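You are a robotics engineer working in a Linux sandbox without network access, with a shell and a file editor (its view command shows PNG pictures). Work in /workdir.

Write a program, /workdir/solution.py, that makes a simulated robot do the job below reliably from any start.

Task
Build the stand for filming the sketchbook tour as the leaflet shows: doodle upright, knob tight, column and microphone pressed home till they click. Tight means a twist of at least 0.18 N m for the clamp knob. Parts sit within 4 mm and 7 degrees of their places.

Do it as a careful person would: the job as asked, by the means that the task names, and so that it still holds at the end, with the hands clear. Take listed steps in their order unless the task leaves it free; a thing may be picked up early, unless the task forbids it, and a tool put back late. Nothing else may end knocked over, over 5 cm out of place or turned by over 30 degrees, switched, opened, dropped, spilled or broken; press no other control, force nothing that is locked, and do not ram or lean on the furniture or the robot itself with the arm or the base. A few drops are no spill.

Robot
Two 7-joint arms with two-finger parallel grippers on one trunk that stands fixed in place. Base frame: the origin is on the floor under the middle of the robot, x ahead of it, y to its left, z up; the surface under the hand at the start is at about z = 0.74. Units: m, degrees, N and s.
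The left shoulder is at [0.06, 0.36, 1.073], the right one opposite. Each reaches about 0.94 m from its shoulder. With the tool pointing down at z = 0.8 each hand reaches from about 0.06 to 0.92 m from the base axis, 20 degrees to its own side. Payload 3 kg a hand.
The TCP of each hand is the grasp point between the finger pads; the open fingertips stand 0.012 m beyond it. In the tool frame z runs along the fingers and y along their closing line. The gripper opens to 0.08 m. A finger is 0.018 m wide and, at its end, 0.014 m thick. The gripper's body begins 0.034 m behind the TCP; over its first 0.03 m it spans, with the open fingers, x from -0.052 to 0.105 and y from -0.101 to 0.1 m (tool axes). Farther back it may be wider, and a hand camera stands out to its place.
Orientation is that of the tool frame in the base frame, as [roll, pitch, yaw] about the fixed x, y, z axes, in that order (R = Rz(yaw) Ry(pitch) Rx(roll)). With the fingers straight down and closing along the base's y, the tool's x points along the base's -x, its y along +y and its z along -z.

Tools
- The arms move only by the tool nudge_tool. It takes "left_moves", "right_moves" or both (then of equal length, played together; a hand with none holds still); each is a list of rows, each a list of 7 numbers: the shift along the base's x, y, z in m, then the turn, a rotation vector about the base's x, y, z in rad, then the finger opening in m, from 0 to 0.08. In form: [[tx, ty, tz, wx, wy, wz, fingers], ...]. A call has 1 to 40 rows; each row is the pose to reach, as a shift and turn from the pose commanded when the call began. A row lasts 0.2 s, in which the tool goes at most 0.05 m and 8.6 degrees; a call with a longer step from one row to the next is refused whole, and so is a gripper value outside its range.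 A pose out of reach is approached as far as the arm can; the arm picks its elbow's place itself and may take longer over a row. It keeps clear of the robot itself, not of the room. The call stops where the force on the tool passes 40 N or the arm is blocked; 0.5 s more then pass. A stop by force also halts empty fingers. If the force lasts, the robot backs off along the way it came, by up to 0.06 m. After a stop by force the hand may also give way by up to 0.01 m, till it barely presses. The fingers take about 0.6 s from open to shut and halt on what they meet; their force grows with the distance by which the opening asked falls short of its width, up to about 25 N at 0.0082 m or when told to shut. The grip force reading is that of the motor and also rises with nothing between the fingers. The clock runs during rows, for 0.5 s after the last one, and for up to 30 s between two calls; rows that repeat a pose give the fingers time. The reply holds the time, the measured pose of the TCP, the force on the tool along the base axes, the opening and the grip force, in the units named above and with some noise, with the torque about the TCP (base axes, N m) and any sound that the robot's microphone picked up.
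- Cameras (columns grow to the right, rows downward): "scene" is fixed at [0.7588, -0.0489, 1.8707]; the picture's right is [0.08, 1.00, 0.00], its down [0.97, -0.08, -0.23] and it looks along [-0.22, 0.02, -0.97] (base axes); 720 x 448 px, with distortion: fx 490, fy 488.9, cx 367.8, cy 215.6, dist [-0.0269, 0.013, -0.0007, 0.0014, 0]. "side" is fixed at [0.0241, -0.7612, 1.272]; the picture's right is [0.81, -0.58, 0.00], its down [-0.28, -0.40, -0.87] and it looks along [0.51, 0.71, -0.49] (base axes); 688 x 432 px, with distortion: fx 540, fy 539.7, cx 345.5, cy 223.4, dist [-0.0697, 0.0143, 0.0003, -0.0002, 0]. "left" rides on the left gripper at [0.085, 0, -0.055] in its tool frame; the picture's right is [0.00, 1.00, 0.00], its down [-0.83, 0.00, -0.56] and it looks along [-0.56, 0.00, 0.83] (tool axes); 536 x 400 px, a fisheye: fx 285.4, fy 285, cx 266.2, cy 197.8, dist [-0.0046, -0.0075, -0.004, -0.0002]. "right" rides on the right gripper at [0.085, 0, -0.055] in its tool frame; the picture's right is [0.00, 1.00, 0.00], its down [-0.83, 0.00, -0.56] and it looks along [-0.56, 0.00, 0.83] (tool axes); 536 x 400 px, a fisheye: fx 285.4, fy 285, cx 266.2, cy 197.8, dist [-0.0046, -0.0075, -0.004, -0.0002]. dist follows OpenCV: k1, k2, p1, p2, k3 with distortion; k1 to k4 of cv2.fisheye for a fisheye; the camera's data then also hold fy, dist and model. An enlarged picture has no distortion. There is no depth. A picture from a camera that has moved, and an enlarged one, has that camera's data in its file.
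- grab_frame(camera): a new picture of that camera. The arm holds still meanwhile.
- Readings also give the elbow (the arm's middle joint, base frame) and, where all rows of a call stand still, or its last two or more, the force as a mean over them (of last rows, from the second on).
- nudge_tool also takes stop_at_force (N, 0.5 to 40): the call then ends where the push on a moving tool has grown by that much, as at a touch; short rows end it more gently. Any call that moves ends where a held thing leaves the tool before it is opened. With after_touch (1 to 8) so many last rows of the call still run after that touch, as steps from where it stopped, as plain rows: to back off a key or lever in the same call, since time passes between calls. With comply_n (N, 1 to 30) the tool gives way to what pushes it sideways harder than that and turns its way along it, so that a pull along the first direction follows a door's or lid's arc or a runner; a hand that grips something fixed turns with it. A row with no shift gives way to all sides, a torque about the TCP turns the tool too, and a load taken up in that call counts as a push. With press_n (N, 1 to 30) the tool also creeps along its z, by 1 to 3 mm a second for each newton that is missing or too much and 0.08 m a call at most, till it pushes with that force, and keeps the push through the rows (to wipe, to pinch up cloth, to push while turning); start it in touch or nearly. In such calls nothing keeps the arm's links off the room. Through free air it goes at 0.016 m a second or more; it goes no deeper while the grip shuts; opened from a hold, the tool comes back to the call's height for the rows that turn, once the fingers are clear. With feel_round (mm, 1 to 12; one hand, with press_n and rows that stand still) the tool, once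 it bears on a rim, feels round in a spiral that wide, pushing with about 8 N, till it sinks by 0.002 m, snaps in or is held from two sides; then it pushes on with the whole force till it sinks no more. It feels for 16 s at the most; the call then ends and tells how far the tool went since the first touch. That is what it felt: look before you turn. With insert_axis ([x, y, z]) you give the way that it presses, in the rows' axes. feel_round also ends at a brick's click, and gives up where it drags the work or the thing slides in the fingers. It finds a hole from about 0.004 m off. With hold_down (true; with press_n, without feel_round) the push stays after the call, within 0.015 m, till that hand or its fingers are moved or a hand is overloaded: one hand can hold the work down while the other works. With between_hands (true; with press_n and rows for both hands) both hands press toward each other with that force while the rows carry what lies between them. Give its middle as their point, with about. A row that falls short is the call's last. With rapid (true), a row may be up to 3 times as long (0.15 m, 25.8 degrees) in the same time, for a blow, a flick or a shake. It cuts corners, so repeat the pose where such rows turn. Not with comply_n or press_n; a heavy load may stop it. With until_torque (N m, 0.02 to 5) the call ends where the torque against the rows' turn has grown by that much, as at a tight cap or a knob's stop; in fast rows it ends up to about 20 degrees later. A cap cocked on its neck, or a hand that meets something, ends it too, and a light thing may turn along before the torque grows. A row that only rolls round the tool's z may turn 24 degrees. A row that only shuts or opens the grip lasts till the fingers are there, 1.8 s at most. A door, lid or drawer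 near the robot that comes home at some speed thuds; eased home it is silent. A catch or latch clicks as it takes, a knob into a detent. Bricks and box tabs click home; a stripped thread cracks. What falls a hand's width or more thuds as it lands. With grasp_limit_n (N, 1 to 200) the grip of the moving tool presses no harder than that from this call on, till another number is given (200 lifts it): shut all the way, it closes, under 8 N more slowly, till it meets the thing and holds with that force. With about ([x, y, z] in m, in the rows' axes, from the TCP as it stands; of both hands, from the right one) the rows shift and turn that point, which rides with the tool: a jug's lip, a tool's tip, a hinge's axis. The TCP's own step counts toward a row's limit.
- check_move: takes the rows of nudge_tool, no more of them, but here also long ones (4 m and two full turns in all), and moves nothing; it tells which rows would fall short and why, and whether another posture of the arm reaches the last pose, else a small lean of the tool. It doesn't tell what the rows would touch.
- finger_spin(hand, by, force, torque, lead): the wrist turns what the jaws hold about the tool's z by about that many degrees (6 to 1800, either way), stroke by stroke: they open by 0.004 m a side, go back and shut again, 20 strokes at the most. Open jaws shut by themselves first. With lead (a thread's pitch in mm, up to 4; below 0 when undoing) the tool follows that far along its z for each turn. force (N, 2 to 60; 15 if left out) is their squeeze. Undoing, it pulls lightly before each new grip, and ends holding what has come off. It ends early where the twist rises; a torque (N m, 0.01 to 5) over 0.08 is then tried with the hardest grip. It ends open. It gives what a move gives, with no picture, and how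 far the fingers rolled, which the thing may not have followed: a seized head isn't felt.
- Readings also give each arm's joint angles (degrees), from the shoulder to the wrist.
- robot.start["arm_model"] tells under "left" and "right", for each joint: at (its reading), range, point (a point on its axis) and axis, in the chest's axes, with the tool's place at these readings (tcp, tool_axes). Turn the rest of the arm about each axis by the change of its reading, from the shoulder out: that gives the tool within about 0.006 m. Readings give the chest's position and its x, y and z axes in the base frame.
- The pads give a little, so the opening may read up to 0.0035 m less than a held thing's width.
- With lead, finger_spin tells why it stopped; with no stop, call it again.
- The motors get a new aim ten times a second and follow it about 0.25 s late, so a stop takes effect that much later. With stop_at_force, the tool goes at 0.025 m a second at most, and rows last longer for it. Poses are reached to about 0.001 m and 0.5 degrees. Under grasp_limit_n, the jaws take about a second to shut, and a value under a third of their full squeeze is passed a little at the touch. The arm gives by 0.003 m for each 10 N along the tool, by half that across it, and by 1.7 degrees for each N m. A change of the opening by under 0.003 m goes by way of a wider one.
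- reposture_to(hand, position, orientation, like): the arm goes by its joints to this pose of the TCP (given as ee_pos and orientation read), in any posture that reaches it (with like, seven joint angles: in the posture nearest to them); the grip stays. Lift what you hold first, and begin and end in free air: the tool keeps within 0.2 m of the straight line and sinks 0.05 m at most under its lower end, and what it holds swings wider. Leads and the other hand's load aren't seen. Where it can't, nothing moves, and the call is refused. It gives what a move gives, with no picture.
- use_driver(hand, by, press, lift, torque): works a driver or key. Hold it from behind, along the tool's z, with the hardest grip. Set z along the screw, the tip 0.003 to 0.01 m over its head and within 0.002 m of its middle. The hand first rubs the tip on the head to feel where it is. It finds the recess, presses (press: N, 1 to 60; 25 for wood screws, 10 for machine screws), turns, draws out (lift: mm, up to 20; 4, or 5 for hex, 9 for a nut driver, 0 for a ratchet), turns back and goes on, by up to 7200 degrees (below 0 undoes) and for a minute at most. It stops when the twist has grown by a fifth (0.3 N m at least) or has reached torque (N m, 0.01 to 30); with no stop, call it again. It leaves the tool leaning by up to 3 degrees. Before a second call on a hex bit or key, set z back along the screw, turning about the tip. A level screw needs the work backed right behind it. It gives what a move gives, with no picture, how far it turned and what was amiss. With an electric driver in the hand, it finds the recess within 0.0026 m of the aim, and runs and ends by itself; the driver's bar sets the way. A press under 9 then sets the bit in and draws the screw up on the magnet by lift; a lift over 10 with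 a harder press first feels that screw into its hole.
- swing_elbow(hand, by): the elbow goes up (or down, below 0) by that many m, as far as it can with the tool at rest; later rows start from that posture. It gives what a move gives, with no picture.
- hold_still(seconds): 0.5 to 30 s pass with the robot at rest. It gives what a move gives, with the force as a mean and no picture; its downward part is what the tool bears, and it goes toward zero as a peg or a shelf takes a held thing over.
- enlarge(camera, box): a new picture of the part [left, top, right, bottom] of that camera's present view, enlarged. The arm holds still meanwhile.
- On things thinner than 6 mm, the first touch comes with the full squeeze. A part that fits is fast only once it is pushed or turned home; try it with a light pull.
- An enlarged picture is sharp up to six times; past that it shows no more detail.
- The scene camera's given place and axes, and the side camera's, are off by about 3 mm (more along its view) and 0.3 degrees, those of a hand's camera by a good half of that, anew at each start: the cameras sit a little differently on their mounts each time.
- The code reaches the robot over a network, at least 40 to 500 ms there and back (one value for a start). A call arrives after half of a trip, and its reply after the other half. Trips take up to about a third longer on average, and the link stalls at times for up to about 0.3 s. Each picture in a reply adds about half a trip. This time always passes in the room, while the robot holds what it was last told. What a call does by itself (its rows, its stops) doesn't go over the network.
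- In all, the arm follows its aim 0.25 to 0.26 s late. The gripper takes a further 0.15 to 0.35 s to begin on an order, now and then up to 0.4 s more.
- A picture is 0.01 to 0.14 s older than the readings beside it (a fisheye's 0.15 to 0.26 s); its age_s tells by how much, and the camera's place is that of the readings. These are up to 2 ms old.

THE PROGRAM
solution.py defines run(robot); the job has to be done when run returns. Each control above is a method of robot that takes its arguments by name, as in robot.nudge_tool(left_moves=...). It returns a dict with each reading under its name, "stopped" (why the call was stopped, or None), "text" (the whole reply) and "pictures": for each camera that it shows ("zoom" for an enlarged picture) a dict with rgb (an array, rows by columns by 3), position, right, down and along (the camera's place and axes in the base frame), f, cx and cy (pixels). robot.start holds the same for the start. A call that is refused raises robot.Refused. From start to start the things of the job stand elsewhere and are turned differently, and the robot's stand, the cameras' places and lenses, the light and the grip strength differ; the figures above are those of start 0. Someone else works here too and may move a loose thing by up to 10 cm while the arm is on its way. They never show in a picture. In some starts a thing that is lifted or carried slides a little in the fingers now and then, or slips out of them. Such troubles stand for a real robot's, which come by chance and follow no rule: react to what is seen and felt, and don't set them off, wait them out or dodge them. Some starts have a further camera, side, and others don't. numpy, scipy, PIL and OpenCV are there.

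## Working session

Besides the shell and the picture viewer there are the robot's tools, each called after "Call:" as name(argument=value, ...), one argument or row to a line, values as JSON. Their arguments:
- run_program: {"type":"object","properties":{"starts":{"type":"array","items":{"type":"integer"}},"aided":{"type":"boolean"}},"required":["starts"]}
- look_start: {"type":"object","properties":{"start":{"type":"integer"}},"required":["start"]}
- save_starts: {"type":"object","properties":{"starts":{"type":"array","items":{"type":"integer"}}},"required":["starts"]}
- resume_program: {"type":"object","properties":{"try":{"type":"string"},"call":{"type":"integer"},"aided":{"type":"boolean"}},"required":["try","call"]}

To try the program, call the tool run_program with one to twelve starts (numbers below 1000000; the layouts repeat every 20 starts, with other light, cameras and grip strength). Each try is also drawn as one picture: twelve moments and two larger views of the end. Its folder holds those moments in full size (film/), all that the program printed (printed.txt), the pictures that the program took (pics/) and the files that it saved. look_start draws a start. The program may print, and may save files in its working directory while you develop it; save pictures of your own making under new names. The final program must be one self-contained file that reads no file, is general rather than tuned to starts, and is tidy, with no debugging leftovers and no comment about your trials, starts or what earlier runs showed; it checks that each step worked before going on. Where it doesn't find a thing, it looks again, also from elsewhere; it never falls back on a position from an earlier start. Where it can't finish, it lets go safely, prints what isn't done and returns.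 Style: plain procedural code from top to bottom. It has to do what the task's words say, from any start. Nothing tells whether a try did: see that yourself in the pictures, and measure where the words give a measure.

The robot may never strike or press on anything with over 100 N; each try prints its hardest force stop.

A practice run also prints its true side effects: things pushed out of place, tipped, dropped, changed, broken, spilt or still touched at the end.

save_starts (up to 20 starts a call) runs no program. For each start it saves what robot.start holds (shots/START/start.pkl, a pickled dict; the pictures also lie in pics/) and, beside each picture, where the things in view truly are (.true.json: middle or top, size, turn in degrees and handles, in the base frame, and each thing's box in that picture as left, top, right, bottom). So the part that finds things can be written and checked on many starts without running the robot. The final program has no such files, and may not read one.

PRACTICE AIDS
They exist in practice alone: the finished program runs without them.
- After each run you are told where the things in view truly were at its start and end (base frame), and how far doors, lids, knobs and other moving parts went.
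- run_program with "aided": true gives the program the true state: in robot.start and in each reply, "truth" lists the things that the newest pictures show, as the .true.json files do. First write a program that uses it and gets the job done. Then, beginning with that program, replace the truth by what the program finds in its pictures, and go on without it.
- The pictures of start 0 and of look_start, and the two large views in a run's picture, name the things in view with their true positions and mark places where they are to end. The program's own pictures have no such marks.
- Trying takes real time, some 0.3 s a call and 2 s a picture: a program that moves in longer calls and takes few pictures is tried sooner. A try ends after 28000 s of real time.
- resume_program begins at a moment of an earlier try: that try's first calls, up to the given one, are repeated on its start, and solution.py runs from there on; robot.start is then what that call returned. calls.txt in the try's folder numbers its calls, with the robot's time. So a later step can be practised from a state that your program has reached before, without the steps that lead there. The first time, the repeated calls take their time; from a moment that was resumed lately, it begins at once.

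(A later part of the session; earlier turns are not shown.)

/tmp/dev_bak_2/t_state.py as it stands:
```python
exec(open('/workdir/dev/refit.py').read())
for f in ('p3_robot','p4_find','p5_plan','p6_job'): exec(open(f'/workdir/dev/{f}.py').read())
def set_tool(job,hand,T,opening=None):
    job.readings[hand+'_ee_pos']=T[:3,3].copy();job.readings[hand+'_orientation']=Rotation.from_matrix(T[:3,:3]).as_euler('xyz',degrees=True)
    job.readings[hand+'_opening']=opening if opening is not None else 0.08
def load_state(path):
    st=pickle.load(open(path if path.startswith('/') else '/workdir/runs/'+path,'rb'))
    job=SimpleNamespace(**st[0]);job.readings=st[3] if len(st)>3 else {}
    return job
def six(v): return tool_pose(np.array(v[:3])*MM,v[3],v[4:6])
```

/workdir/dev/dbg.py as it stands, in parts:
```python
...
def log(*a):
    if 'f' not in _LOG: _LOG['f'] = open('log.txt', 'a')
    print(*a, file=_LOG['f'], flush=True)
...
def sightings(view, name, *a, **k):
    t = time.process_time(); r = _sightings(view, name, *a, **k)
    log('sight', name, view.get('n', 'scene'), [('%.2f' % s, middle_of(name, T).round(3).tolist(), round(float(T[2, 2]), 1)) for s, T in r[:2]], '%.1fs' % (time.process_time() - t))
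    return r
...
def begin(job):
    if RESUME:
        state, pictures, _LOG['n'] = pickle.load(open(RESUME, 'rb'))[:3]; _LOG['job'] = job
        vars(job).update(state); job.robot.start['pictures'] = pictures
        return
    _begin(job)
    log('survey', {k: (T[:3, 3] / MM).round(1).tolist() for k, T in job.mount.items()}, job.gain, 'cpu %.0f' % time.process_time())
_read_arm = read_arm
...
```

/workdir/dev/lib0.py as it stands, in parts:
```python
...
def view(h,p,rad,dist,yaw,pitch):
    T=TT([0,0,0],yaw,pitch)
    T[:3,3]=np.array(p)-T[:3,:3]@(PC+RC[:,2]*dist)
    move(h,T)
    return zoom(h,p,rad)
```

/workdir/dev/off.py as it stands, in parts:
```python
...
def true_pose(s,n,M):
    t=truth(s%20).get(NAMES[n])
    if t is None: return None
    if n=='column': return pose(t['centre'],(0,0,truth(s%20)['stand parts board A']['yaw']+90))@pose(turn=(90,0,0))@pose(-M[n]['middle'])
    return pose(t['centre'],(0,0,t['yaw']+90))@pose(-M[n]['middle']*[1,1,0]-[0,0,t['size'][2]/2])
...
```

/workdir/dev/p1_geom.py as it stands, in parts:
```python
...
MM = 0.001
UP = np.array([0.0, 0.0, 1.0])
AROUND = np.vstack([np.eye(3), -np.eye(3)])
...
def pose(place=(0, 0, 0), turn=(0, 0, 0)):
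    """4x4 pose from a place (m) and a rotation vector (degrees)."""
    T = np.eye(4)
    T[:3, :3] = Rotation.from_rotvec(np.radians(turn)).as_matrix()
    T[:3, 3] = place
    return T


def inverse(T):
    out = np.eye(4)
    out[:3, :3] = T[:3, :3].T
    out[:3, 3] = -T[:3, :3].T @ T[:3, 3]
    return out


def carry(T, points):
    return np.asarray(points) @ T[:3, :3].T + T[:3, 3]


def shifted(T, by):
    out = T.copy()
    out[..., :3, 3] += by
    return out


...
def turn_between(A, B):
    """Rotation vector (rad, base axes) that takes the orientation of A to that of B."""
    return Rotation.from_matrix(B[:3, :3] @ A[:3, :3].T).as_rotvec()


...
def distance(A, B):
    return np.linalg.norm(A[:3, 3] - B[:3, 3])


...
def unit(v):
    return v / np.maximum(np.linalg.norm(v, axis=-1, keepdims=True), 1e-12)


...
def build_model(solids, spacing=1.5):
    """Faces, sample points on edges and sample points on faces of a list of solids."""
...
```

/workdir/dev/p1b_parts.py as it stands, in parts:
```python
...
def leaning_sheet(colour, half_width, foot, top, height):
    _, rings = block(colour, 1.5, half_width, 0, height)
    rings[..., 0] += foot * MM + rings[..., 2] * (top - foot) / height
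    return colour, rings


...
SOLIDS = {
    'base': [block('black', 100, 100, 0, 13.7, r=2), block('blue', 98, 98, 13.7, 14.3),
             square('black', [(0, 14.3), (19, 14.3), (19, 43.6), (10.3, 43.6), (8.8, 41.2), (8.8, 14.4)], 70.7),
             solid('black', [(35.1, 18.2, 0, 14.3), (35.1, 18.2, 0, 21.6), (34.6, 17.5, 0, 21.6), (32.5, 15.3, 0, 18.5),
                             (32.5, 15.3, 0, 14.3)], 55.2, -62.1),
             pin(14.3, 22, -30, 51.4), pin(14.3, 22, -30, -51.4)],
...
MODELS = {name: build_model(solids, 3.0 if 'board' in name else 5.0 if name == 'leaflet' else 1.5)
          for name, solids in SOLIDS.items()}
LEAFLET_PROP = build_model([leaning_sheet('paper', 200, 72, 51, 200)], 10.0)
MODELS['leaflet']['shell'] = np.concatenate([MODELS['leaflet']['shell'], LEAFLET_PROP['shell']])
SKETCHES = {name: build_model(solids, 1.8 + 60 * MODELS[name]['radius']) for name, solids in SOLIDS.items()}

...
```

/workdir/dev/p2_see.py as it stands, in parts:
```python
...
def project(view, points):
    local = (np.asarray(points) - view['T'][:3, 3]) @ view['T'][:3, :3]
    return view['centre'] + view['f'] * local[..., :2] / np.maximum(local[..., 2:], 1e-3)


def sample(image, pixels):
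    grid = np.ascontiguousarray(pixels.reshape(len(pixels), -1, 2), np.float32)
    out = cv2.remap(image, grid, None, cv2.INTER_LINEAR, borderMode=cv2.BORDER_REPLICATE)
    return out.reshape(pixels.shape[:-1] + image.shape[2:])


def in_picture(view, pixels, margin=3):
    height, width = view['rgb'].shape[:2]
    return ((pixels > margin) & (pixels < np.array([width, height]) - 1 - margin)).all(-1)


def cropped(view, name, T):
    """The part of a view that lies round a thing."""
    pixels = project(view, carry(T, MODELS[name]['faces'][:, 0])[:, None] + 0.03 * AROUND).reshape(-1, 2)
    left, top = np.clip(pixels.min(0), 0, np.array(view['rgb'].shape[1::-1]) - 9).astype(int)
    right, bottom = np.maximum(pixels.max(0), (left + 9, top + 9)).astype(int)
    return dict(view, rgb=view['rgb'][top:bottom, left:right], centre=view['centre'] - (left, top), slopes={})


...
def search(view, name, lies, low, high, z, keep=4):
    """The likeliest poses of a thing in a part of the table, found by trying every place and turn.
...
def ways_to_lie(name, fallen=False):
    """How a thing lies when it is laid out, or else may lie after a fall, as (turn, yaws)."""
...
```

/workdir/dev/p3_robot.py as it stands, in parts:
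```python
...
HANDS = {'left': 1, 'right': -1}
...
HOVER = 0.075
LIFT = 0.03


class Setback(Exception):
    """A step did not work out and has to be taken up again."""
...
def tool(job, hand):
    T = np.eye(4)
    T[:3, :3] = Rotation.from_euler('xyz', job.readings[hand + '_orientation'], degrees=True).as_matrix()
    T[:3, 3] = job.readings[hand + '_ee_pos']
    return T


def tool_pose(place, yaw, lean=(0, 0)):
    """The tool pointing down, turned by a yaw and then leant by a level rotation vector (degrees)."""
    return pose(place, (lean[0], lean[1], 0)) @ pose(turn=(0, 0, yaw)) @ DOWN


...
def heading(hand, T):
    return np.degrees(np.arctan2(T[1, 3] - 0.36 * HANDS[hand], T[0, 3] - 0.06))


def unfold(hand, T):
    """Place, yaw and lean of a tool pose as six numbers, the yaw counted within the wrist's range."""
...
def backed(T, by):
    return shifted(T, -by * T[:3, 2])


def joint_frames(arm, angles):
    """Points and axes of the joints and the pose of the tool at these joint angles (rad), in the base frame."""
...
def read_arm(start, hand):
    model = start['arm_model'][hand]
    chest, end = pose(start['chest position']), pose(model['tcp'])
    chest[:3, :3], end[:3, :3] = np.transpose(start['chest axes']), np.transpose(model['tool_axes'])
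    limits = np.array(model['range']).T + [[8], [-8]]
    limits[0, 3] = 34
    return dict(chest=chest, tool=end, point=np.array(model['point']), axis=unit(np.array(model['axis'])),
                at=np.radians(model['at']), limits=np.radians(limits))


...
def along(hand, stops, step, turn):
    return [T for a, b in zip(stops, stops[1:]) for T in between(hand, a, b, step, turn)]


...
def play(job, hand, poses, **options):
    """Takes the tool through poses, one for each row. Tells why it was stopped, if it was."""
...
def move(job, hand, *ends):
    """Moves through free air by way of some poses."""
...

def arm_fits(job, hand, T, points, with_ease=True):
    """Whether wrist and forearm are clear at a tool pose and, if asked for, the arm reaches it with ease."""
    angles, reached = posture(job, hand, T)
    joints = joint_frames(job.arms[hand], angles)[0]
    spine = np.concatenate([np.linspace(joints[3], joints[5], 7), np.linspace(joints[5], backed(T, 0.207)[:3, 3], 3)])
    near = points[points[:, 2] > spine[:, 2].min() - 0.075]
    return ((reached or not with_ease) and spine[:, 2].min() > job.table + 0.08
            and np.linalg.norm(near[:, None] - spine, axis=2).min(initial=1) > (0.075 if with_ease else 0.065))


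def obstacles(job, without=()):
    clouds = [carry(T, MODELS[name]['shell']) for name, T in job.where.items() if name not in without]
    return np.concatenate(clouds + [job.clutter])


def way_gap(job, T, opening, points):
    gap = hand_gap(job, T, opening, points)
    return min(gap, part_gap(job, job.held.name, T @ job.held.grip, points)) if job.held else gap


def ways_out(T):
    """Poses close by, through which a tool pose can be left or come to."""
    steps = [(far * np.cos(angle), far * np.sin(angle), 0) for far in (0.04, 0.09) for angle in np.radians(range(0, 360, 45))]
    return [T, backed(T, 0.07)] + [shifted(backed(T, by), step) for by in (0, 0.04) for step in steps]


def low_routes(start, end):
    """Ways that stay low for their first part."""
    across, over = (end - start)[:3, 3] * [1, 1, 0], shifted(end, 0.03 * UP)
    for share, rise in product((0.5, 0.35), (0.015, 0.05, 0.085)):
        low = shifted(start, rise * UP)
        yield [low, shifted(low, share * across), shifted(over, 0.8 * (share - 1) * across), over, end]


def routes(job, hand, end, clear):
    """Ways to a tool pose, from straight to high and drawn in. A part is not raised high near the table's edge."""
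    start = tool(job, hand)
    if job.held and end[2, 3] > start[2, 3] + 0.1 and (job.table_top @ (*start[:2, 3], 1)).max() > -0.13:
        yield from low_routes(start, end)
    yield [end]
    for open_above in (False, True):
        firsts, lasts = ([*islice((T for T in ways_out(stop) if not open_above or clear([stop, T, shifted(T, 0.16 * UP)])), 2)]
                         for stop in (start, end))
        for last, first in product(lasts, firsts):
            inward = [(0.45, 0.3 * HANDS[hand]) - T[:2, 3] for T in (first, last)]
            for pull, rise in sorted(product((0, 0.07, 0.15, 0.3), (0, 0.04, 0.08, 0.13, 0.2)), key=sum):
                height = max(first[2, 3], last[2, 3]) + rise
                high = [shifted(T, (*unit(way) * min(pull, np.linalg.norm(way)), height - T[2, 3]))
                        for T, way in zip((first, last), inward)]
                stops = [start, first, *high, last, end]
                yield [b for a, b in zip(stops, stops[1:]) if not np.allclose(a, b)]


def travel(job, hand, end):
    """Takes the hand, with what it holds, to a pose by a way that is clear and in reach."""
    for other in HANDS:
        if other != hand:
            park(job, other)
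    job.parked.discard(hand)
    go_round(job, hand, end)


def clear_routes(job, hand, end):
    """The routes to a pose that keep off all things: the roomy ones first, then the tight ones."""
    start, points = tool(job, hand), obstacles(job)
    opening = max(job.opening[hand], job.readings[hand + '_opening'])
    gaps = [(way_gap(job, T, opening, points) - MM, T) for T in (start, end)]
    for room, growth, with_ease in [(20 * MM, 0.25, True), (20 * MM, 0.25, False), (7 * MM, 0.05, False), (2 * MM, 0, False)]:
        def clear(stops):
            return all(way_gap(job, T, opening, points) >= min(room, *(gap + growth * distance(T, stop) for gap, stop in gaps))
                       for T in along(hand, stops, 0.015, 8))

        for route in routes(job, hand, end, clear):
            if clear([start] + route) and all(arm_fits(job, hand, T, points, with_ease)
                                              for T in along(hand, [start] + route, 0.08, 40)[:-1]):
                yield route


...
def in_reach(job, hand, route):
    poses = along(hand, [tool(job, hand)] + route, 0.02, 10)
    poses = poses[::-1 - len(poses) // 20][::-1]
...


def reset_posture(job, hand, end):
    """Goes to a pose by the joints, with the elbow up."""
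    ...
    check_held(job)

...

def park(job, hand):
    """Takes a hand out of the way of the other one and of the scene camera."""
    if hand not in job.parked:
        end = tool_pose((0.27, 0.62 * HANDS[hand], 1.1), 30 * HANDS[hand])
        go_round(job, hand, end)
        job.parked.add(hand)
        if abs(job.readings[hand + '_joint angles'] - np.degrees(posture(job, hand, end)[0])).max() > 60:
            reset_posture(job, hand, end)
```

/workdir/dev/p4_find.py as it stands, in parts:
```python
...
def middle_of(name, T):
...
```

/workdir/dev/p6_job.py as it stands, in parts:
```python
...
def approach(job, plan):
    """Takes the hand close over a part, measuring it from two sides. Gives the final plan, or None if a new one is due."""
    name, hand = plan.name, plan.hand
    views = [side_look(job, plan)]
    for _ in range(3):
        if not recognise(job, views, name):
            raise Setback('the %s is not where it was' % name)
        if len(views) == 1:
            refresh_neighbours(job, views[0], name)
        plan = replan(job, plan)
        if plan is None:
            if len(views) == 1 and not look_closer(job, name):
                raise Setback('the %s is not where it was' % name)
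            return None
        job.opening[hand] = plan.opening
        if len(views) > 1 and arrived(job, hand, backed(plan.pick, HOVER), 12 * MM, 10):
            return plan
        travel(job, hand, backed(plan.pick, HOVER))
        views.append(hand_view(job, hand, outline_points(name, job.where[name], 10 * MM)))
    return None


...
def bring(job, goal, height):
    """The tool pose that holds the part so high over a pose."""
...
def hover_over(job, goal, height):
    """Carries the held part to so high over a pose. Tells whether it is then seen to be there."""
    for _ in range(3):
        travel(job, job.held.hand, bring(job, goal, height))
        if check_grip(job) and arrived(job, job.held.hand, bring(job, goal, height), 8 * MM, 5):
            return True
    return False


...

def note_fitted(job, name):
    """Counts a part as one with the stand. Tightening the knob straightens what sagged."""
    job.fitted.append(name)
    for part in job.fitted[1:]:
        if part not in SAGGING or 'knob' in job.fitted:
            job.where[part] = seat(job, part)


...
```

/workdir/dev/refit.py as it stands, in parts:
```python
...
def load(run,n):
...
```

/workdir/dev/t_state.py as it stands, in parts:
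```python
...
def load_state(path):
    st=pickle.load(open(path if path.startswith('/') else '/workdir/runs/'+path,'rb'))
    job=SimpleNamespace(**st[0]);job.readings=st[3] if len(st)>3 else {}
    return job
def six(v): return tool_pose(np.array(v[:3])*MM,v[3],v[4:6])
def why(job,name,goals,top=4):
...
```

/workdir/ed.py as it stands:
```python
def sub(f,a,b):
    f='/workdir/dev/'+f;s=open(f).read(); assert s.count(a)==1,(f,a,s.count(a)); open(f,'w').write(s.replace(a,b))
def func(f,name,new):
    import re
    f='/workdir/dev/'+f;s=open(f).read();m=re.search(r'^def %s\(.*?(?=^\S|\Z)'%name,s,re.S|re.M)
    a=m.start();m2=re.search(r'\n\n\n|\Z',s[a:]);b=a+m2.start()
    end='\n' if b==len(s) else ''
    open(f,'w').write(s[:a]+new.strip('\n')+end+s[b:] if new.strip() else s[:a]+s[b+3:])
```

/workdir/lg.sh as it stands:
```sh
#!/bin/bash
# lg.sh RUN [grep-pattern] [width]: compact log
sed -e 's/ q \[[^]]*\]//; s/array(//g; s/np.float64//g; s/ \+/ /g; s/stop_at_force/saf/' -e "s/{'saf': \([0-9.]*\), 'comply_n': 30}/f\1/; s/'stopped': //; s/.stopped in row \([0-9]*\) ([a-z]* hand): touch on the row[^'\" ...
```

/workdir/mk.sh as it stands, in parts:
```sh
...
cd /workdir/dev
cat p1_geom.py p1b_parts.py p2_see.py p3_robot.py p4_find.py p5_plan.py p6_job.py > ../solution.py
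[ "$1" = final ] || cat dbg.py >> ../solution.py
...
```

```bash
cd /workdir; ls runs/019_start48 | head -40 | tr '\n' ' '; sed -n '338,343p' runs/019_start48/calls.txt | cut -c1-400; ./lg.sh 017_start30 '#38[4-9] |#39[01] ' 300
```

```text
calls.txt film film.png log.txt pics printed.txt solution.py state_050_battery.pkl state_056_setback.pkl state_086_heldbattery.pkl state_096_rest.pkl state_112_heldrest.pkl state_124_book.pkl state_138_heldbook.pkl state_148_column.pkl state_170_heldcolumn.pkl state_182_longspacer.pkl state_197_heldlongspacer.pkl state_210_ringlight.pkl state_228_heldringlight.pkl state_246_shortspacer.pkl state_260_heldshortspacer.pkl state_274_arm.pkl state_288_heldarm.pkl state_300_knob.pkl state_387_setback.pkl state_421_setback.pkl state_455_setback.pkl state_489_setback.pkl v 338 682.6 s enlarge
339 685.3 s nudge_tool
340 686.7 s check_move
341 694.0 s nudge_tool
342 699.4 s nudge_tool
343 699.6 s enlarge
 #384 t953.0 r 7 f6 [649.3 -94.6 821.5 33.4 1.5 10.2] F [0.0, -0.3, 0.1] o 0.035 
 #385 t956.6 r 14 f6 [641.4 -92.7 773. 33.1 2. 10.] F [0.4, 0.2, -0.6] o 0.035 
 #387 t958.9 r 3 [641.3 -93.1 773.5 33.1 2. 9.8] F [1.3, -1.6, 2.5] o 0.0195 
 #389 t962.8 r 13 f12 [640.2 -92.6 817.4 33. 2. 10.] F [0.3, 0.3, 0.3] o 0.0195 
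 #390 t965.8 swing r 0 {'by': 0.4} [640.3 -92.6 817.4 33.1 2. 10.] F [0.2, 1.1, 0.2] o 0.0195 {'right hand out of reach, approached as far as the arm can': 'row 1'}
 #391 t971.8 swing r 0 {'by': 0.4} [640.3 -92.6 817.4 33.1 2. 10.] F [0.0, 0.3, 0.4] o 0.0195 {'right hand out of reach, approached as far as the arm can': 'row 1'}
```

```bash
cd /workdir; cat > /tmp/t5.py <<'EOF'
exec(open('/workdir/dev/t_state.py').read())
import re
S=[]
for run in sorted(glob.glob('runs/01[89]_*')):
    sts=glob.glob(run+'/state_*battery.pkl')
    if not sts: continue
    job=load_state('/workdir/'+sts[0]);prev={}
    for l in open(run+'/log.txt'):
        m=re.match(r'  #(\d+) t\S+ (\w+) ([lr]) (\d+) .*?\[([-\d. ]+)\] F .* q \[([-\d ]+)\]',l)
        if not m: continue
        hand='left' if m[3]=='l' else 'right';T=six([float(x) for x in m[5].split()]);q=np.radians([float(x) for x in m[6].split()])
        if hand in prev and m[2]=='nudge' and 'stop_at' not in l and int(m[4])>7:
            T0,q0=prev[hand]
            if any(len(along(hand,[T0,T],s,7))+2==int(m[4]) for s in (.03,.04)): S.append((job.arms[hand],hand,T0,q0,T,q,run,m[1]))
        prev[hand]=T,q
print(len(S));pickle.dump(S,open('/tmp/S.pkl','wb'))
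def sim(arm,hand,T0,q0,T,gain,rest,w=np.ones(7),step=.04,turn=7):
    q=q0.copy()
    for P in along(hand,[T0,T],step,turn):
        for it in range(2):
            points,axes,now=joint_frames(arm,q)
            e=np.concatenate([P[:3,3]-now[:3,3],.3*turn_between(now,P)])
            J=np.vstack([np.cross(axes,now[:3,3]-points).T,.3*axes.T])
            pull=gain*(rest-q)*(it==0)
            q=q+pull+w*(J.T@np.linalg.solve((J*w)@J.T+1e-4*np.eye(6),e-J@pull))
    return q
def bul(arm,hand,q):
    P,A,T=joint_frames(arm,q);return P[5]-HANDS[hand]*.08*A[5]
if __name__=='__main__':
  for nm,rest in (('mid',np.radians([0,0,0,90,0,73,-45])),('home',np.radians([0,-20,0,135,0,70,0]))):
    for gain in (0,.01,.03,.1):
        e=[np.linalg.norm(bul(a,h,sim(a,h,T0,q0,T,gain,rest))-bul(a,h,q)) for a,h,T0,q0,T,q,*_ in S[::2]]
        print(nm,gain,np.percentile(e,[50,75,90,95,99,100])*1e3)
EOF
OMP_NUM_THREADS=1 python3 /tmp/t5.py
```

```text
464
mid 0 [ 4.33  5.59  7.54  8.51 40.11 53.84]
mid 0.01 [ 4.81  6.41  8.38  9.54 33.81 44.66]
mid 0.03 [ 5.8   8.83 13.71 20.01 29.69 31.57]
mid 0.1 [ 7.76 13.89 24.75 37.64 54.47 59.25]
home 0 [ 4.33  5.59  7.54  8.51 40.11 53.84]
home 0.01 [ 4.71  6.36  8.25  9.27 32.72 43.54]
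home 0.03 [ 5.66  8.11 12.81 20.28 29.21 34.53]
home 0.1 [  7.26  13.37  21.31  33.16  58.22 137.12]
```

```bash
cd /workdir; PYTHONPATH=. python3 - <<'EOF'
from ed import *
func('p3_robot.py','posture','''
def joint_angles(job, hand):
    return np.radians(job.readings[hand + '_joint angles'])


def joint_step(arm, angles, T, limits, pull=0.0):
    """The joint angles after the least step toward a tool pose, and how far off the tool was before."""
    points, axes, now = joint_frames(arm, angles)
    error = np.concatenate([T[:3, 3] - now[:3, 3], 0.3 * turn_between(now, T)])
    slope, free = np.vstack([np.cross(axes, now[:3, 3] - points).T, 0.3 * axes.T]), np.ones(7, bool)
    for _ in range(2):
        slope, pull = slope * free, pull * free
        step = pull + slope.T @ np.linalg.solve(slope @ slope.T + 1e-4 * np.eye(6), error - slope @ pull)
        free = np.where(step < 0, angles > limits[0], angles < limits[1])
        if free.all():
            break
    return np.clip(angles + step / max(1, abs(step).max() / 0.5), *limits), np.linalg.norm(error)


def posture(job, hand, T):
    """Joint angles (rad) with the elbow up that come nearest to a tool pose, and whether they reach it."""
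    arm = job.arms[hand]
    easy = np.radians([-HANDS[hand] * heading(hand, T), 20, 0, 100, 0, 60,
                       HANDS[hand] * (unfold(hand, T)[3] - heading(hand, T))])
    angles = easy
    for count in range(20):
        pull = (easy - angles) * [0.1, 0, 0.2, 0, 0.1, 0, 0] * (count < 6)
        angles, off = joint_step(arm, angles, T, arm['easy'], pull)
        if count > 6 and off < 0.5 * MM:
            return angles, True
    return angles, False
''')
sub('p3_robot.py','''    limits = np.array(model['range']).T + [[8], [-8]]
    limits[0, 3] = 34
''','''    easy = np.transpose(model['range']) + [[8], [-8]]
    easy[0, 3] = 34
''')
sub('p3_robot.py','''at=np.radians(model['at']), limits=np.radians(limits))''','''at=np.radians(model['at']), range=np.radians(model['range']).T, easy=np.radians(easy))''')
func('p3_robot.py','arm_fits','''
def arm_gap(job, hand, angles, points):
    """The least gap between wrist or forearm and some points or the table."""
    joints, axes, T = joint_frames(job.arms[hand], angles)
    forearm = joints[5] + HANDS[hand] * FOREARM @ [axes[4], -axes[5]]
    balls = np.concatenate([forearm, np.linspace(backed(T, 0.207)[:3, 3], joints[5], 2, endpoint=False)])
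    near = points[points[:, 2] > balls[:, 2].min() - 0.09]
    return np.linalg.norm(near[:, None] - balls, axis=2).min(initial=balls[:, 2].min() - job.table) - 0.055


def arm_fits(job, hand, T, points):
    """Whether the arm reaches a tool pose with ease and is clear of some points there."""
    angles, reached = posture(job, hand, T)
    return reached and arm_gap(job, hand, angles, points) > 25 * MM


def arm_follows(job, hand, stops, points, with_ease):
    """Whether the arm stays clear of some points as the tool goes by way of some poses.

    With ease, it also must not run into the ends of its joints or turn its wrist over."""
    arm, angles = job.arms[hand], joint_angles(job, hand)
    room = min(15 * MM if with_ease else 7 * MM, arm_gap(job, hand, angles, points) - 2 * MM)
    for T in along(hand, [tool(job, hand)] + stops, 0.04, 8):
        for _ in range(3):
            angles, off = joint_step(arm, angles, T, arm['range'])
        if arm_gap(job, hand, angles, points) < room or with_ease and off > 2 * MM:
            return False
    return not with_ease or abs(angles - posture(job, hand, stops[-1])[0])[4] < np.pi / 2
''')
sub('p3_robot.py','''LIFT = 0.03
''','''LIFT = 0.03
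# Middles of balls that make up the forearm, from the wrist: back toward the elbow, and to the side on which it bulges.
FOREARM = np.array([(0, 0), (70, 0), (140, 0), (210, 0), (280, 0), (0, 40), (0, 80), (60, 75), (120, 65), (180, 40)]) * MM
''')
sub('t_state.py','''    return job
''','''    for arm in job.arms.values():
        if 'limits' in arm: arm['easy']=arm.pop('limits');arm['range']=np.radians([[-164,164],[-99,99],[-164,164],[6,174],[-164,164],[-33,179],[-209,119]]).T
    return job
''')
EOF
cat > /tmp/t6.py <<'EOF'
exec(open('/workdir/dev/t_state.py').read())
import time
S=pickle.load(open('/tmp/S.pkl','rb'))
RG=np.radians([[-164,164],[-99,99],[-164,164],[6,174],[-164,164],[-33,179],[-209,119]]).T
def bul(arm,hand,q):
    P,A,T=joint_frames(arm,q);return P[5]-HANDS[hand]*.08*A[5]
E=[];t=time.time()
for arm,hand,T0,q0,T,q,run,n in S:
    a=q0.copy();worst=0
    for P in along(hand,[T0,T],.04,8):
        for _ in range(3): a,off=joint_step(arm,a,P,RG)
        worst=max(worst,off)
    E.append((np.linalg.norm(bul(arm,hand,a)-bul(arm,hand,q))*1e3,worst*1e3,run[5:],n,np.degrees(q0).round(),np.degrees(q).round(),np.degrees(a).round()))
print(np.percentile([e[0] for e in E],[50,90,95,99,100]),np.percentile([e[1] for e in E],[50,90,95,99,100]),(time.time()-t)/len(S))
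for e in sorted(E,key=lambda e:-e[0])[:10]: print('%.0f %.1f'%e[:2],*e[2:])
EOF
OMP_NUM_THREADS=1 python3 /tmp/t6.py
```

```text
[ 4.11  7.2   8.62 16.53 71.16] [ 0.01  0.05  0.15  2.25 10.86] 0.014058614599293676
71 1.8 018_start40 370 [-52. -40.   1. 151.   1.  69. -22.] [-10.   3.  58. 158.  19.   6. -32.] [-48. -17. 102. 152.  66.  20. -66.]
60 10.9 019_start44 272 [-41. -41.  -9. 152.  -6.  69. -16.] [-18. -15.  75. 160.  33.  28.  -2.] [-29. -94.  89. 154.  91.  95. -32.]
39 3.9 019_start48 58 [ 15.  21.  36. 137. -26.  28.  -2.] [-40. -41.  -9. 151.  -7.  70. -15.] [-76. -44.  21. 151.  15.  72. -35.]
30 1.3 019_start49 356 [ 94.  39. -66. 104.  25.  56.  63.] [  89.   48. -146.  150.   25.   75.  -44.] [ 110.   42. -164.  151.   11.   70.  -31.]
18 0.1 018_start38 183 [ 60.  25. -23. 128.  19.  30.  72.] [ 22. -76. -51. 146. -49.  98.  27.] [ 13. -67. -48. 148. -43.  90.  20.]
16 3.7 019_start49 167 [-22.  72.  60.  87.   9.  30. -94.] [-156.   78.  129.  146.  -50.  100.   28.] [-164.   68.  131.  147.  -44.   92.   22.]
15 0.0 018_start38 170 [ 21.  23.  14. 128. -11.  30.  93.] [ -9. -51. -35. 150. -27.  76.   4.] [-19. -46. -27. 151. -20.  73.  -3.]
15 2.4 018_start38 353 [-23.  78.  65.  96.   6.  20. -96.] [-156.   79.  129.  146.  -51.  100.   28.] [-164.   70.  131.  147.  -45.   92.   22.]
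15 2.2 018_start35 204 [-50.  73.  67. 109.  -5.  33. -93.] [-155.   79.  129.  146.  -51.  101.   29.] [-164.   69.  131.  147.  -45.   92.   22.]
13 0.0 018_start40 162 [ 140.  -30. -137.  134.  -47.   30.   41.] [ 157.  -44. -122.  104.  -26.   56.   89.] [ 163.  -39. -130.  105.  -18.   54.   83.]
```

```bash
cd /workdir; PYTHONPATH=. python3 - <<'EOF'
from ed import *
func('p3_robot.py','routes','''
def routes(job, hand, end, clear):
    """Ways to a tool pose, from straight to high, drawn in and upright. A part is not raised high near the table's edge."""
    start = tool(job, hand)
    if job.held and end[2, 3] > start[2, 3] + 0.1 and (job.table_top @ (*start[:2, 3], 1)).max() > -0.13:
        yield from low_routes(start, end)
    yield [end]
    for open_above in (False, True):
        firsts, lasts = ([*islice((T for T in ways_out(stop) if not open_above or clear([stop, T, shifted(T, 0.16 * UP)])), 2)]
                         for stop in (start, end))
        for last, first in product(lasts, firsts):
            inward = [(0.45, 0.3 * HANDS[hand]) - T[:2, 3] for T in (first, last)]
            for pull, rise in sorted(product((0, 0.07, 0.15, 0.3), (0, 0.04, 0.08, 0.13, 0.2)), key=sum):
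                height = max(first[2, 3], last[2, 3]) + rise
                high = [shifted(T, (*unit(way) * min(pull, np.linalg.norm(way)), height - T[2, 3]))
                        for T, way in zip((first, last), inward)]
                upright = [tool_pose(T[:3, 3], unfold(hand, T)[3]) for T in high]
                for over in [high] + [upright] * (rise > 0.1 and max(map(lean_of, high)) > 20):
                    stops = [start, first, *over, last, end]
                    yield [b for a, b in zip(stops, stops[1:]) if not np.allclose(a, b)]
'''.replace("[upright] * (rise > 0.1 and max(map(lean_of, high)) > 20)","[upright] * int(rise > 0.1 and max(map(lean_of, high)) > 20)"))
func('p3_robot.py','travel','''
def travel(job, hand, end, then=()):
    """Takes the hand, with what it holds, to a pose by a way that is clear and in reach.

    The arm also has to be clear at the poses to which it is then to go."""
    for other in HANDS:
        if other != hand:
            park(job, other)
    job.parked.discard(hand)
    go_round(job, hand, end, then)
''')
func('p3_robot.py','clear_routes','''
def clear_routes(job, hand, end, then=()):
    """The routes to a pose that keep off all things: the roomy ones first, then the tight ones."""
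    start, points = tool(job, hand), obstacles(job)
    opening = max(job.opening[hand], job.readings[hand + '_opening'])
    gaps = [(way_gap(job, T, opening, points) - MM, T) for T in (start, end)]
    for room, growth, with_ease in [(20 * MM, 0.25, True), (20 * MM, 0.25, False), (7 * MM, 0.05, False), (2 * MM, 0, False)]:
        def clear(stops):
            return all(way_gap(job, T, opening, points) >= min(room, *(gap + growth * distance(T, stop) for gap, stop in gaps))
                       for T in along(hand, stops, 0.015, 8))

        for route in routes(job, hand, end, clear):
            if clear([start] + route) and arm_follows(job, hand, [*route, *then], points, with_ease):
                yield route
''')
func('p3_robot.py','go_round','''
def go_round(job, hand, end, then=()):
    """Goes to a pose by a clear route. An arm that has wound itself up too far for that is first unwound, high up."""
    for attempt in range(2):
        if attempt:
            unwind(job, hand)
        for route in islice(clear_routes(job, hand, end, then), 12):
            if in_reach(job, hand, route):
                return move(job, hand, *route)
    raise Setback('there is no clear way for the %s arm' % hand)
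''')
func('p3_robot.py','unwind','''
def stiff_wrist_route(job, hand, place):
    """Tool poses on the way to a place that need no turn of the wrist's joints."""
    arm, angles, route = job.arms[hand], joint_angles(job, hand), []
    correction = tool(job, hand) @ inverse(joint_frames(arm, angles)[2])
    for _ in range(12):
        points, axes, T = joint_frames(arm, angles)
        slope = np.cross(axes, T[:3, 3] - points)[:4].T
        angles[:4] += np.linalg.pinv(slope, 0.05) @ (place - tool(job, hand)[:3, 3]) / 12
        route.append(correction @ joint_frames(arm, angles)[2])
    return route


def unwind(job, hand):
    """Takes the hand high over the table, if need be with a stiff wrist, and gives the arm its plain posture there."""
    high, start, points = tool_pose((0.45, 0.25 * HANDS[hand], 1.12), -45 * HANDS[hand]), tool(job, hand), obstacles(job)
    route = next((route for route in islice(clear_routes(job, hand, high), 6) if in_reach(job, hand, route)), None)
    if route is None:
        places = [(*(start[:2, 3] + 0.1 * aside[:2]), 1.12) for aside in AROUND[1:]]
        route = max((stiff_wrist_route(job, hand, place) for place in places),
                    key=lambda route: sum(-1 / max(MM, way_gap(job, T, job.opening[hand], points)) for T in route))
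    play(job, hand, along(hand, [start] + route, 0.02, 7), stop_at_force=10)
    if tool(job, hand)[2, 3] > 1.05:
        reset_posture(job, hand, high)
''')
func('p3_robot.py','park','''
def park(job, hand):
    """Takes a hand out of the way of the other one and of the scene camera, and leaves the arm in its plain posture."""
    if hand not in job.parked:
        end = tool_pose((0.27, 0.62 * HANDS[hand], 1.1), 30 * HANDS[hand])
        go_round(job, hand, end)
        job.parked.add(hand)
        if abs(joint_angles(job, hand) - posture(job, hand, end)[0]).max() > np.radians(45):
            reset_posture(job, hand, end)
''')
sub('p6_job.py','''        travel(job, hand, backed(plan.pick, HOVER))
''','''        travel(job, hand, backed(plan.pick, HOVER), [plan.pick])
''')
sub('p6_job.py','''        travel(job, job.held.hand, bring(job, goal, height))
''','''        travel(job, job.held.hand, bring(job, goal, height), [bring(job, goal, job.held.fall)])
''')
sub('p6_job.py','''    note_fitted(job, name)


def move_part''','''    note_fitted(job, name)
    if name == 'knob':
        park(job, hand)


def move_part''')
EOF
cat dev/t_plan.py
```

```text
exec(open('/workdir/dev/off.py').read())
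for f in ('p3_robot','p4_find','p5_plan'): exec(open(f'/workdir/dev/{f}.py').read())
np.set_printoptions(suppress=True,precision=1,linewidth=200)
def mkjob(s):
    st=pickle.load(open(f'/workdir/shots/{s}/start.pkl','rb'))
    job=SimpleNamespace(arms={h:read_arm(st,h) for h in HANDS},readings=st,table=0.74,fitted=['base'],held=None,clutter=np.zeros((0,3)),shunned=[],cleared=[])
    job.where={n:true_pose(s,n,MODELS) for n in MODELS if true_pose(s,n,MODELS) is not None}
    P=np.concatenate([carry(T,MODELS[n]['shell']) for n,T in job.where.items() if n!='leaflet'])[:,:2];job.table_top=ConvexHull(np.vstack([P,[[P[:,0].min(),-0.9],[0.9,-0.9]]])).equations
    if 'leaflet' in job.where: job.where['leaflet']=job.where['leaflet']@pose(MODELS['leaflet']['middle']*[1,1,0])
    else: job.where['leaflet']=job.where['base']@pose((0.27,0,0))
    return job
if __name__=='__main__':
  for s in map(int,sys.argv[1:]):
    job=mkjob(s);o=[]
    for n in PARTS:
        while n=='column':
            t=time.time();p=plan_clearing(job);o.append('CLEAR %s %.0fs'%(p and (p.name,round(p.cost,1)),time.time()-t))
            if not p: break
            job.where[p.name]=p.goal;job.cleared.append(p.name)
        for _ in range(3):
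            t=time.time()
            try: p=plan_fitting(job,n) if n in job.where else None
            except Setback: p=None
            if not p or p.cost>3.5 or time.time()-t>3 or not p.onto_stand or p.fall or _: o.append('%s:'%n[:5]+('%s%s %.1f z%.0f,x%.0f ln%.0f f%.0f'%('' if p.onto_stand else 'ASIDE ',p.hand[0],p.cost,inverse(p.grip)[2,3]/MM,inverse(p.grip)[0,3]/MM,lean_of(p.pick),p.fall/MM) if p else 'NONE' if n in job.where else '?')+' %.0fs'%(time.time()-t))
            if not p or p.onto_stand: break
            job.where[n]=p.goal
        job.where[n]=seat(job,n);job.fitted.append(n)
    print(s,' | '.join(o),flush=True)
```

```bash
cd /workdir; PYTHONPATH=. python3 - <<'EOF'
from ed import *
func('p3_robot.py','unwind','''
def unwind(job, hand):
    """Takes the hand high over the table, if need be with a stiff wrist, and gives the arm its plain posture there."""
    high, start, points = tool_pose((0.45, 0.25 * HANDS[hand], 1.12), -45 * HANDS[hand]), tool(job, hand), obstacles(job)
    route = next((route for route in islice(clear_routes(job, hand, high), 6) if in_reach(job, hand, route)), [])
    room = min(10 * MM, way_gap(job, start, job.opening[hand], points) - MM)
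    for aside in [(0, 0), (-0.1, 0), (0, 0.1 * HANDS[hand]), (0, -0.1 * HANDS[hand])]:
        stiff = stiff_wrist_route(job, hand, (*(start[:2, 3] + aside), 1.12))
        if not route and all(way_gap(job, T, job.opening[hand], points) > room for T in stiff):
            route = stiff
    play(job, hand, along(hand, [start] + route, 0.02, 7), stop_at_force=10)
    if tool(job, hand)[2, 3] > 1.05:
        reset_posture(job, hand, high)
''')
sub('dbg.py',"""job.robot.start['pictures'] = pictures
""","""job.robot.start['pictures'] = pictures
        for arm in job.arms.values():
            if 'limits' in arm: arm['easy'] = arm.pop('limits'); arm['range'] = np.radians([[-164,164],[-99,99],[-164,164],[6,174],[-164,164],[-33,179],[-209,119]]).T
""")
sub('p1b_parts.py',"""for name, solids in SOLIDS.items()}

# Turn""","""for name, solids in SOLIDS.items()}
SKETCHES['leaflet'] = build_model([leaning_sheet('paper', 210, -95, -43, 100)], 12.0)

# Turn""")
EOF
cat > /tmp/t7.py <<'EOF'
exec(open('/workdir/dev/t_state.py').read())
import re,time
new=SKETCHES['leaflet'];old=build_model(SOLIDS['leaflet'],1.8+60*MODELS['leaflet']['radius'])
for run in sorted(glob.glob('runs/01[6789]_*')):
    f=sorted(glob.glob(f'{run}/v/*_scene.pkl'))
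    if not f: continue
    f=f[0];view=pickle.load(open(f,'rb'));view['rgb']=cv2.imread(f[:-3]+'jpg')[...,::-1].astype(np.float32);view['slopes']={}
    m=re.search(r"sight base scene \[\('[\d.]+', \[([-\d.]+), ([-\d.]+)",open(run+'/log.txt').read());x,y=float(m[1]),float(m[2])
    o=[]
    for sk in (old,new):
        SKETCHES['leaflet']=sk
        r=sightings(view,'leaflet',ways_to_lie('leaflet'),(x+.17,y-.3),(x+.45,y+.3),.74,7)
        o.append(' '.join('%.2f (%.0f %.0f %.0f)'%(s,*(middle_of('leaflet',T)[:2]-(x,y))/MM,np.degrees(np.arctan2(T[1,0],T[0,0]))) for s,T in r[:2]))
    print(run[5:],' || '.join(o),flush=True)
EOF
OMP_NUM_THREADS=1 python3 /tmp/t7.py
```

```text
016_start23 0.49 (267 43 3) 0.48 (262 46 1) || 0.21 (316 52 3) 0.20 (353 57 0)
016_start24 0.48 (242 -51 3) 0.35 (238 -48 -1) || 0.26 (288 -38 -0) 0.22 (375 -120 8)
016_start25 0.48 (244 -11 -4) 0.44 (254 -11 -1) || 0.31 (267 -10 5) 0.26 (292 22 -6)
016_start26 0.56 (256 81 -0) 0.49 (243 76 -1) || 0.24 (289 92 2) 0.23 (295 125 -3)
016_start27 0.27 (228 -13 -2) 0.26 (170 -47 -2) || 0.62 (260 -18 11) 0.49 (309 19 8)
016_start30 0.52 (266 32 2) 0.40 (251 37 4) || 0.50 (261 38 1) 0.21 (315 47 3)
016_start31 0.57 (265 1 -0) 0.52 (257 0 -1) || 0.29 (327 30 -4) 0.27 (171 7 0)
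016_start33 0.57 (266 1 -0) 0.41 (257 4 -1) || 0.17 (325 -0 -4) 0.15 (316 5 3)
017_start26 0.55 (256 82 -0) 0.49 (243 77 -1) || 0.23 (295 126 -3) 0.22 (288 83 -6)
017_start28 0.60 (208 -10 1) 0.45 (233 -10 1) || 0.45 (233 -10 0) 0.43 (236 -10 -1)
017_start29 0.56 (263 69 8) 0.44 (271 67 10) || 0.56 (263 68 8) 0.43 (347 106 7)
017_start30 0.48 (272 37 -0) 0.40 (256 39 2) || 0.50 (261 39 1) 0.20 (307 48 6)
017_start32 0.53 (253 1 3) 0.43 (248 -0 4) || 0.52 (253 1 3) 0.27 (280 -1 12)
017_start33 0.57 (266 0 -0) 0.44 (257 2 -1) || 0.17 (325 -1 -4) 0.15 (317 4 3)
017_start34 0.70 (262 101 -8) 0.70 (262 101 -8) || 0.70 (262 101 -8) 0.70 (262 101 -8)
017_start35 0.49 (230 106 -4) 0.30 (201 81 -19) || 0.19 (281 153 -5) 0.17 (283 149 -7)
017_start36 0.47 (254 74 10) 0.34 (244 75 6) || 0.54 (255 73 11) 0.18 (321 100 9)
017_start37 0.52 (203 -80 -1) 0.36 (214 10 -5) || 0.55 (200 -80 -3) 0.29 (286 -82 0)
017_start38 0.51 (267 -4 2) 0.35 (269 -92 2) || 0.59 (273 -5 1) 0.21 (326 -24 -4)
017_start39 0.57 (230 -12 4) 0.45 (222 -10 1) || 0.25 (238 -13 11) 0.21 (274 16 1)
018_start28 0.60 (208 -10 1) 0.45 (233 -10 1) || 0.45 (233 -10 0) 0.43 (236 -10 -1)
018_start30 0.48 (272 37 -0) 0.40 (256 39 2) || 0.50 (261 39 1) 0.20 (307 48 6)
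018_start34 0.70 (262 101 -8) 0.28 (232 104 -20) || 0.70 (262 101 -8) 0.70 (262 101 -8)
018_start35 0.49 (230 106 -4) 0.30 (201 81 -19) || 0.19 (281 153 -5) 0.16 (283 149 -7)
018_start38 0.51 (267 -4 2) 0.35 (269 -92 2) || 0.59 (273 -5 1) 0.21 (326 -24 -4)
018_start40 0.49 (209 83 4) 0.32 (222 90 9) || 0.31 (244 93 2) 0.21 (249 70 -2)
018_start41 0.46 (265 27 1) 0.37 (278 30 -2) || 0.40 (260 26 2) 0.23 (318 40 -15)
018_start42 0.48 (242 -17 -3) 0.37 (284 0 -1) || 0.38 (283 -26 -1) 0.31 (283 3 -3)
019_start43 0.30 (176 25 -0) 0.27 (173 -205 -1) || 0.68 (265 44 1) 0.68 (265 44 1)
019_start44 0.53 (240 -53 2) 0.34 (227 -47 -4) || 0.41 (291 -21 -0) 0.38 (265 -57 10)
019_start45 0.58 (256 -8 -3) 0.37 (253 -16 3) || 0.23 (307 0 -3) 0.20 (391 14 -2)
019_start46 0.51 (250 80 2) 0.35 (237 84 -5) || 0.53 (245 81 -0) 0.52 (251 80 2)
019_start47 0.58 (264 -16 12) 0.55 (259 -17 11) || 0.59 (264 -15 12) 0.57 (263 -16 12)
019_start48 0.49 (199 -12 2) 0.38 (197 -8 -3) || 0.32 (257 -29 1) 0.29 (253 -16 -2)
019_start49 0.58 (271 71 8) 0.54 (262 70 8) || 0.23 (333 111 6) 0.20 (291 73 21)
019_start50 0.51 (263 39 -0) 0.46 (265 36 2) || 0.56 (261 38 1) 0.56 (261 38 1)
```

```bash
cd /workdir; cat > /tmp/t8.py <<'EOF'
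exec(open('/workdir/dev/t_state.py').read())
import re,time,json
low=SKETCHES['leaflet'];full=build_model(SOLIDS['leaflet'],1.8+60*MODELS['leaflet']['radius'])
D=[];seen=set()
for run in sorted(glob.glob('runs/01[6789]_*')):
    s=int(run.split('start')[1])
    f=sorted(glob.glob(f'{run}/v/*_scene.pkl'));st=glob.glob(f'{run}/state_*_battery.pkl')
    if not f or s in seen: continue
    seen.add(s)
    f=f[0];view=pickle.load(open(f,'rb'));view['rgb']=cv2.imread(f[:-3]+'jpg')[...,::-1].astype(np.float32);view['slopes']={}
    m=re.search(r"sight base scene \[\('[\d.]+', \[([-\d.]+), ([-\d.]+)",open(run+'/log.txt').read());x,y=float(m[1]),float(m[2])
    if st: job=load_state('/workdir/'+st[0]);view['T']=view['T']@job.mount['scene']
    tr=true_pose(s%20,'leaflet',MODELS)
    C=[]
    for sk in (full,low):
        SKETCHES['leaflet']=sk;C.append(search(view,'leaflet',ways_to_lie('leaflet'),(x+.17,y-.3),(x+.45,y+.3),.74,7))
    v=cropped(view,'leaflet',pose((x+.3,y,.74)));
    D.append((s,f,view['T'],tr,C,bool(st)))
pickle.dump(D,open('/tmp/L.pkl','wb'))
EOF
OMP_NUM_THREADS=1 python3 /tmp/t8.py
cat > /tmp/t9.py <<'EOF'
exec(open('/workdir/dev/t_state.py').read())
D=pickle.load(open('/tmp/L.pkl','rb'));M=MODELS['leaflet'];ims=[]
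for s,f,VT,tr,C,cal in D:
    if tr is None or not cal: continue
    view=pickle.load(open(f,'rb'));view['rgb']=cv2.imread(f[:-3]+'jpg')[...,::-1].astype(np.float32);view['slopes']={};view['T']=VT
    T=tr@pose(M['middle']*[1,1,0])
    # rectified sheet
    u,w=np.meshgrid(np.arange(240,-240,-1.),np.arange(330,-30,-1.))
    L=np.hypot(139,265);P=np.stack([-95+w*139/L,u,w*265/L],-1)*MM
    px=project(view,carry(T,P));im=sample(view['rgb'],px)*in_picture(view,px)[...,None]
    im=np.clip(im,0,255).astype(np.uint8)[...,::-1].copy();cv2.rectangle(im,(30,int(330-L)),(450,330),(0,0,255),1);cv2.putText(im,str(s),(2,20),0,.7,(0,0,255),2)
    ims.append(im)
print(len(ims));ims=ims[::2][:9]
cv2.imwrite('/tmp/a.jpg',np.vstack([np.hstack(ims[k:k+3]) for k in (0,3,6)]))
EOF
OMP_NUM_THREADS=1 python3 /tmp/t9.py
```

```text
15Traceback (most recent call last):
  File "/tmp/t9.py", line 14, in <module>
    cv2.imwrite('/tmp/a.jpg',np.vstack([np.hstack(ims[k:k+3]) for k in (0,3,6)]))
                             ~~~~~~~~~^^^^^^^^^^^^^^^^^^^^^^^^^^^^^^^^^^^^^^^^^^
    return _nx.concatenate(arrs, 0, dtype=dtype, casting=casting)
           ~~~~~~~~~~~~~~~^^^^^^^^^^^^^^^^^^^^^^^^^^^^^^^^^^^^^^^
ValueError: all the input array dimensions except for the concatenation axis must match exactly, but along dimension 1, the array at index 0 has size 1440 and the array at index 2 has size 960
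```

View /tmp/a.jpg

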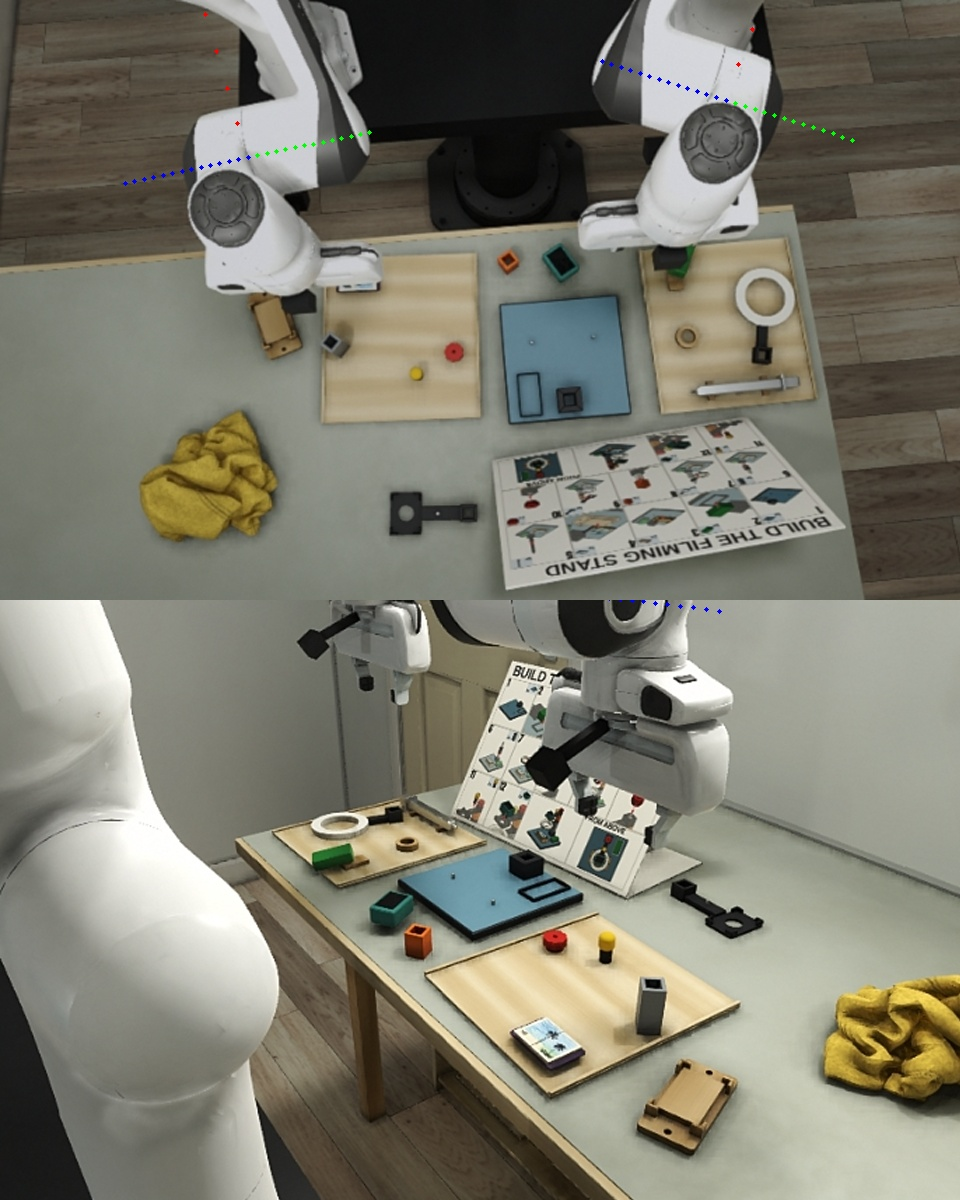

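```bash
cd /workdir; sed -i 's/ims=ims\[::2\]\[:9\]/ims=ims[::2][:6]/; s/for k in (0,3,6)/for k in (0,3)/' /tmp/t9.py; OMP_NUM_THREADS=1 python3 /tmp/t9.py; grep -n "def true_pose" -A14 dev/*.py truth.py | head -30
```

```text
15
dev/off.py:6:def true_pose(s,n,M):
dev/off.py-7-    t=truth(s%20).get(NAMES[n])
dev/off.py-8-    if t is None: return None
dev/off.py-9-    if n=='column': return pose(t['centre'],(0,0,truth(s%20)['stand parts board A']['yaw']+90))@pose(turn=(90,0,0))@pose(-M[n]['middle'])
dev/off.py-10-    return pose(t['centre'],(0,0,t['yaw']+90))@pose(-M[n]['middle']*[1,1,0]-[0,0,t['size'][2]/2])
dev/off.py-11-def overlay(view,items,gam=0.8,r=10):
dev/off.py-12-    im=np.ascontiguousarray((255*np.clip(view['rgb']/255,0,1)**gam).astype(np.uint8))
dev/off.py-13-    for model,T in items:
dev/off.py-14-        idx,out=visible_edges(view,model,T)
dev/off.py-15-        for p,o in zip(project(view,carry(T,model['points'][idx])),out): cv2.circle(im,(int(p[0]*16),int(p[1]*16)),r,(255,0,255) if o else (0,255,255),-1,cv2.LINE_AA,4)
dev/off.py-16-    return im
```

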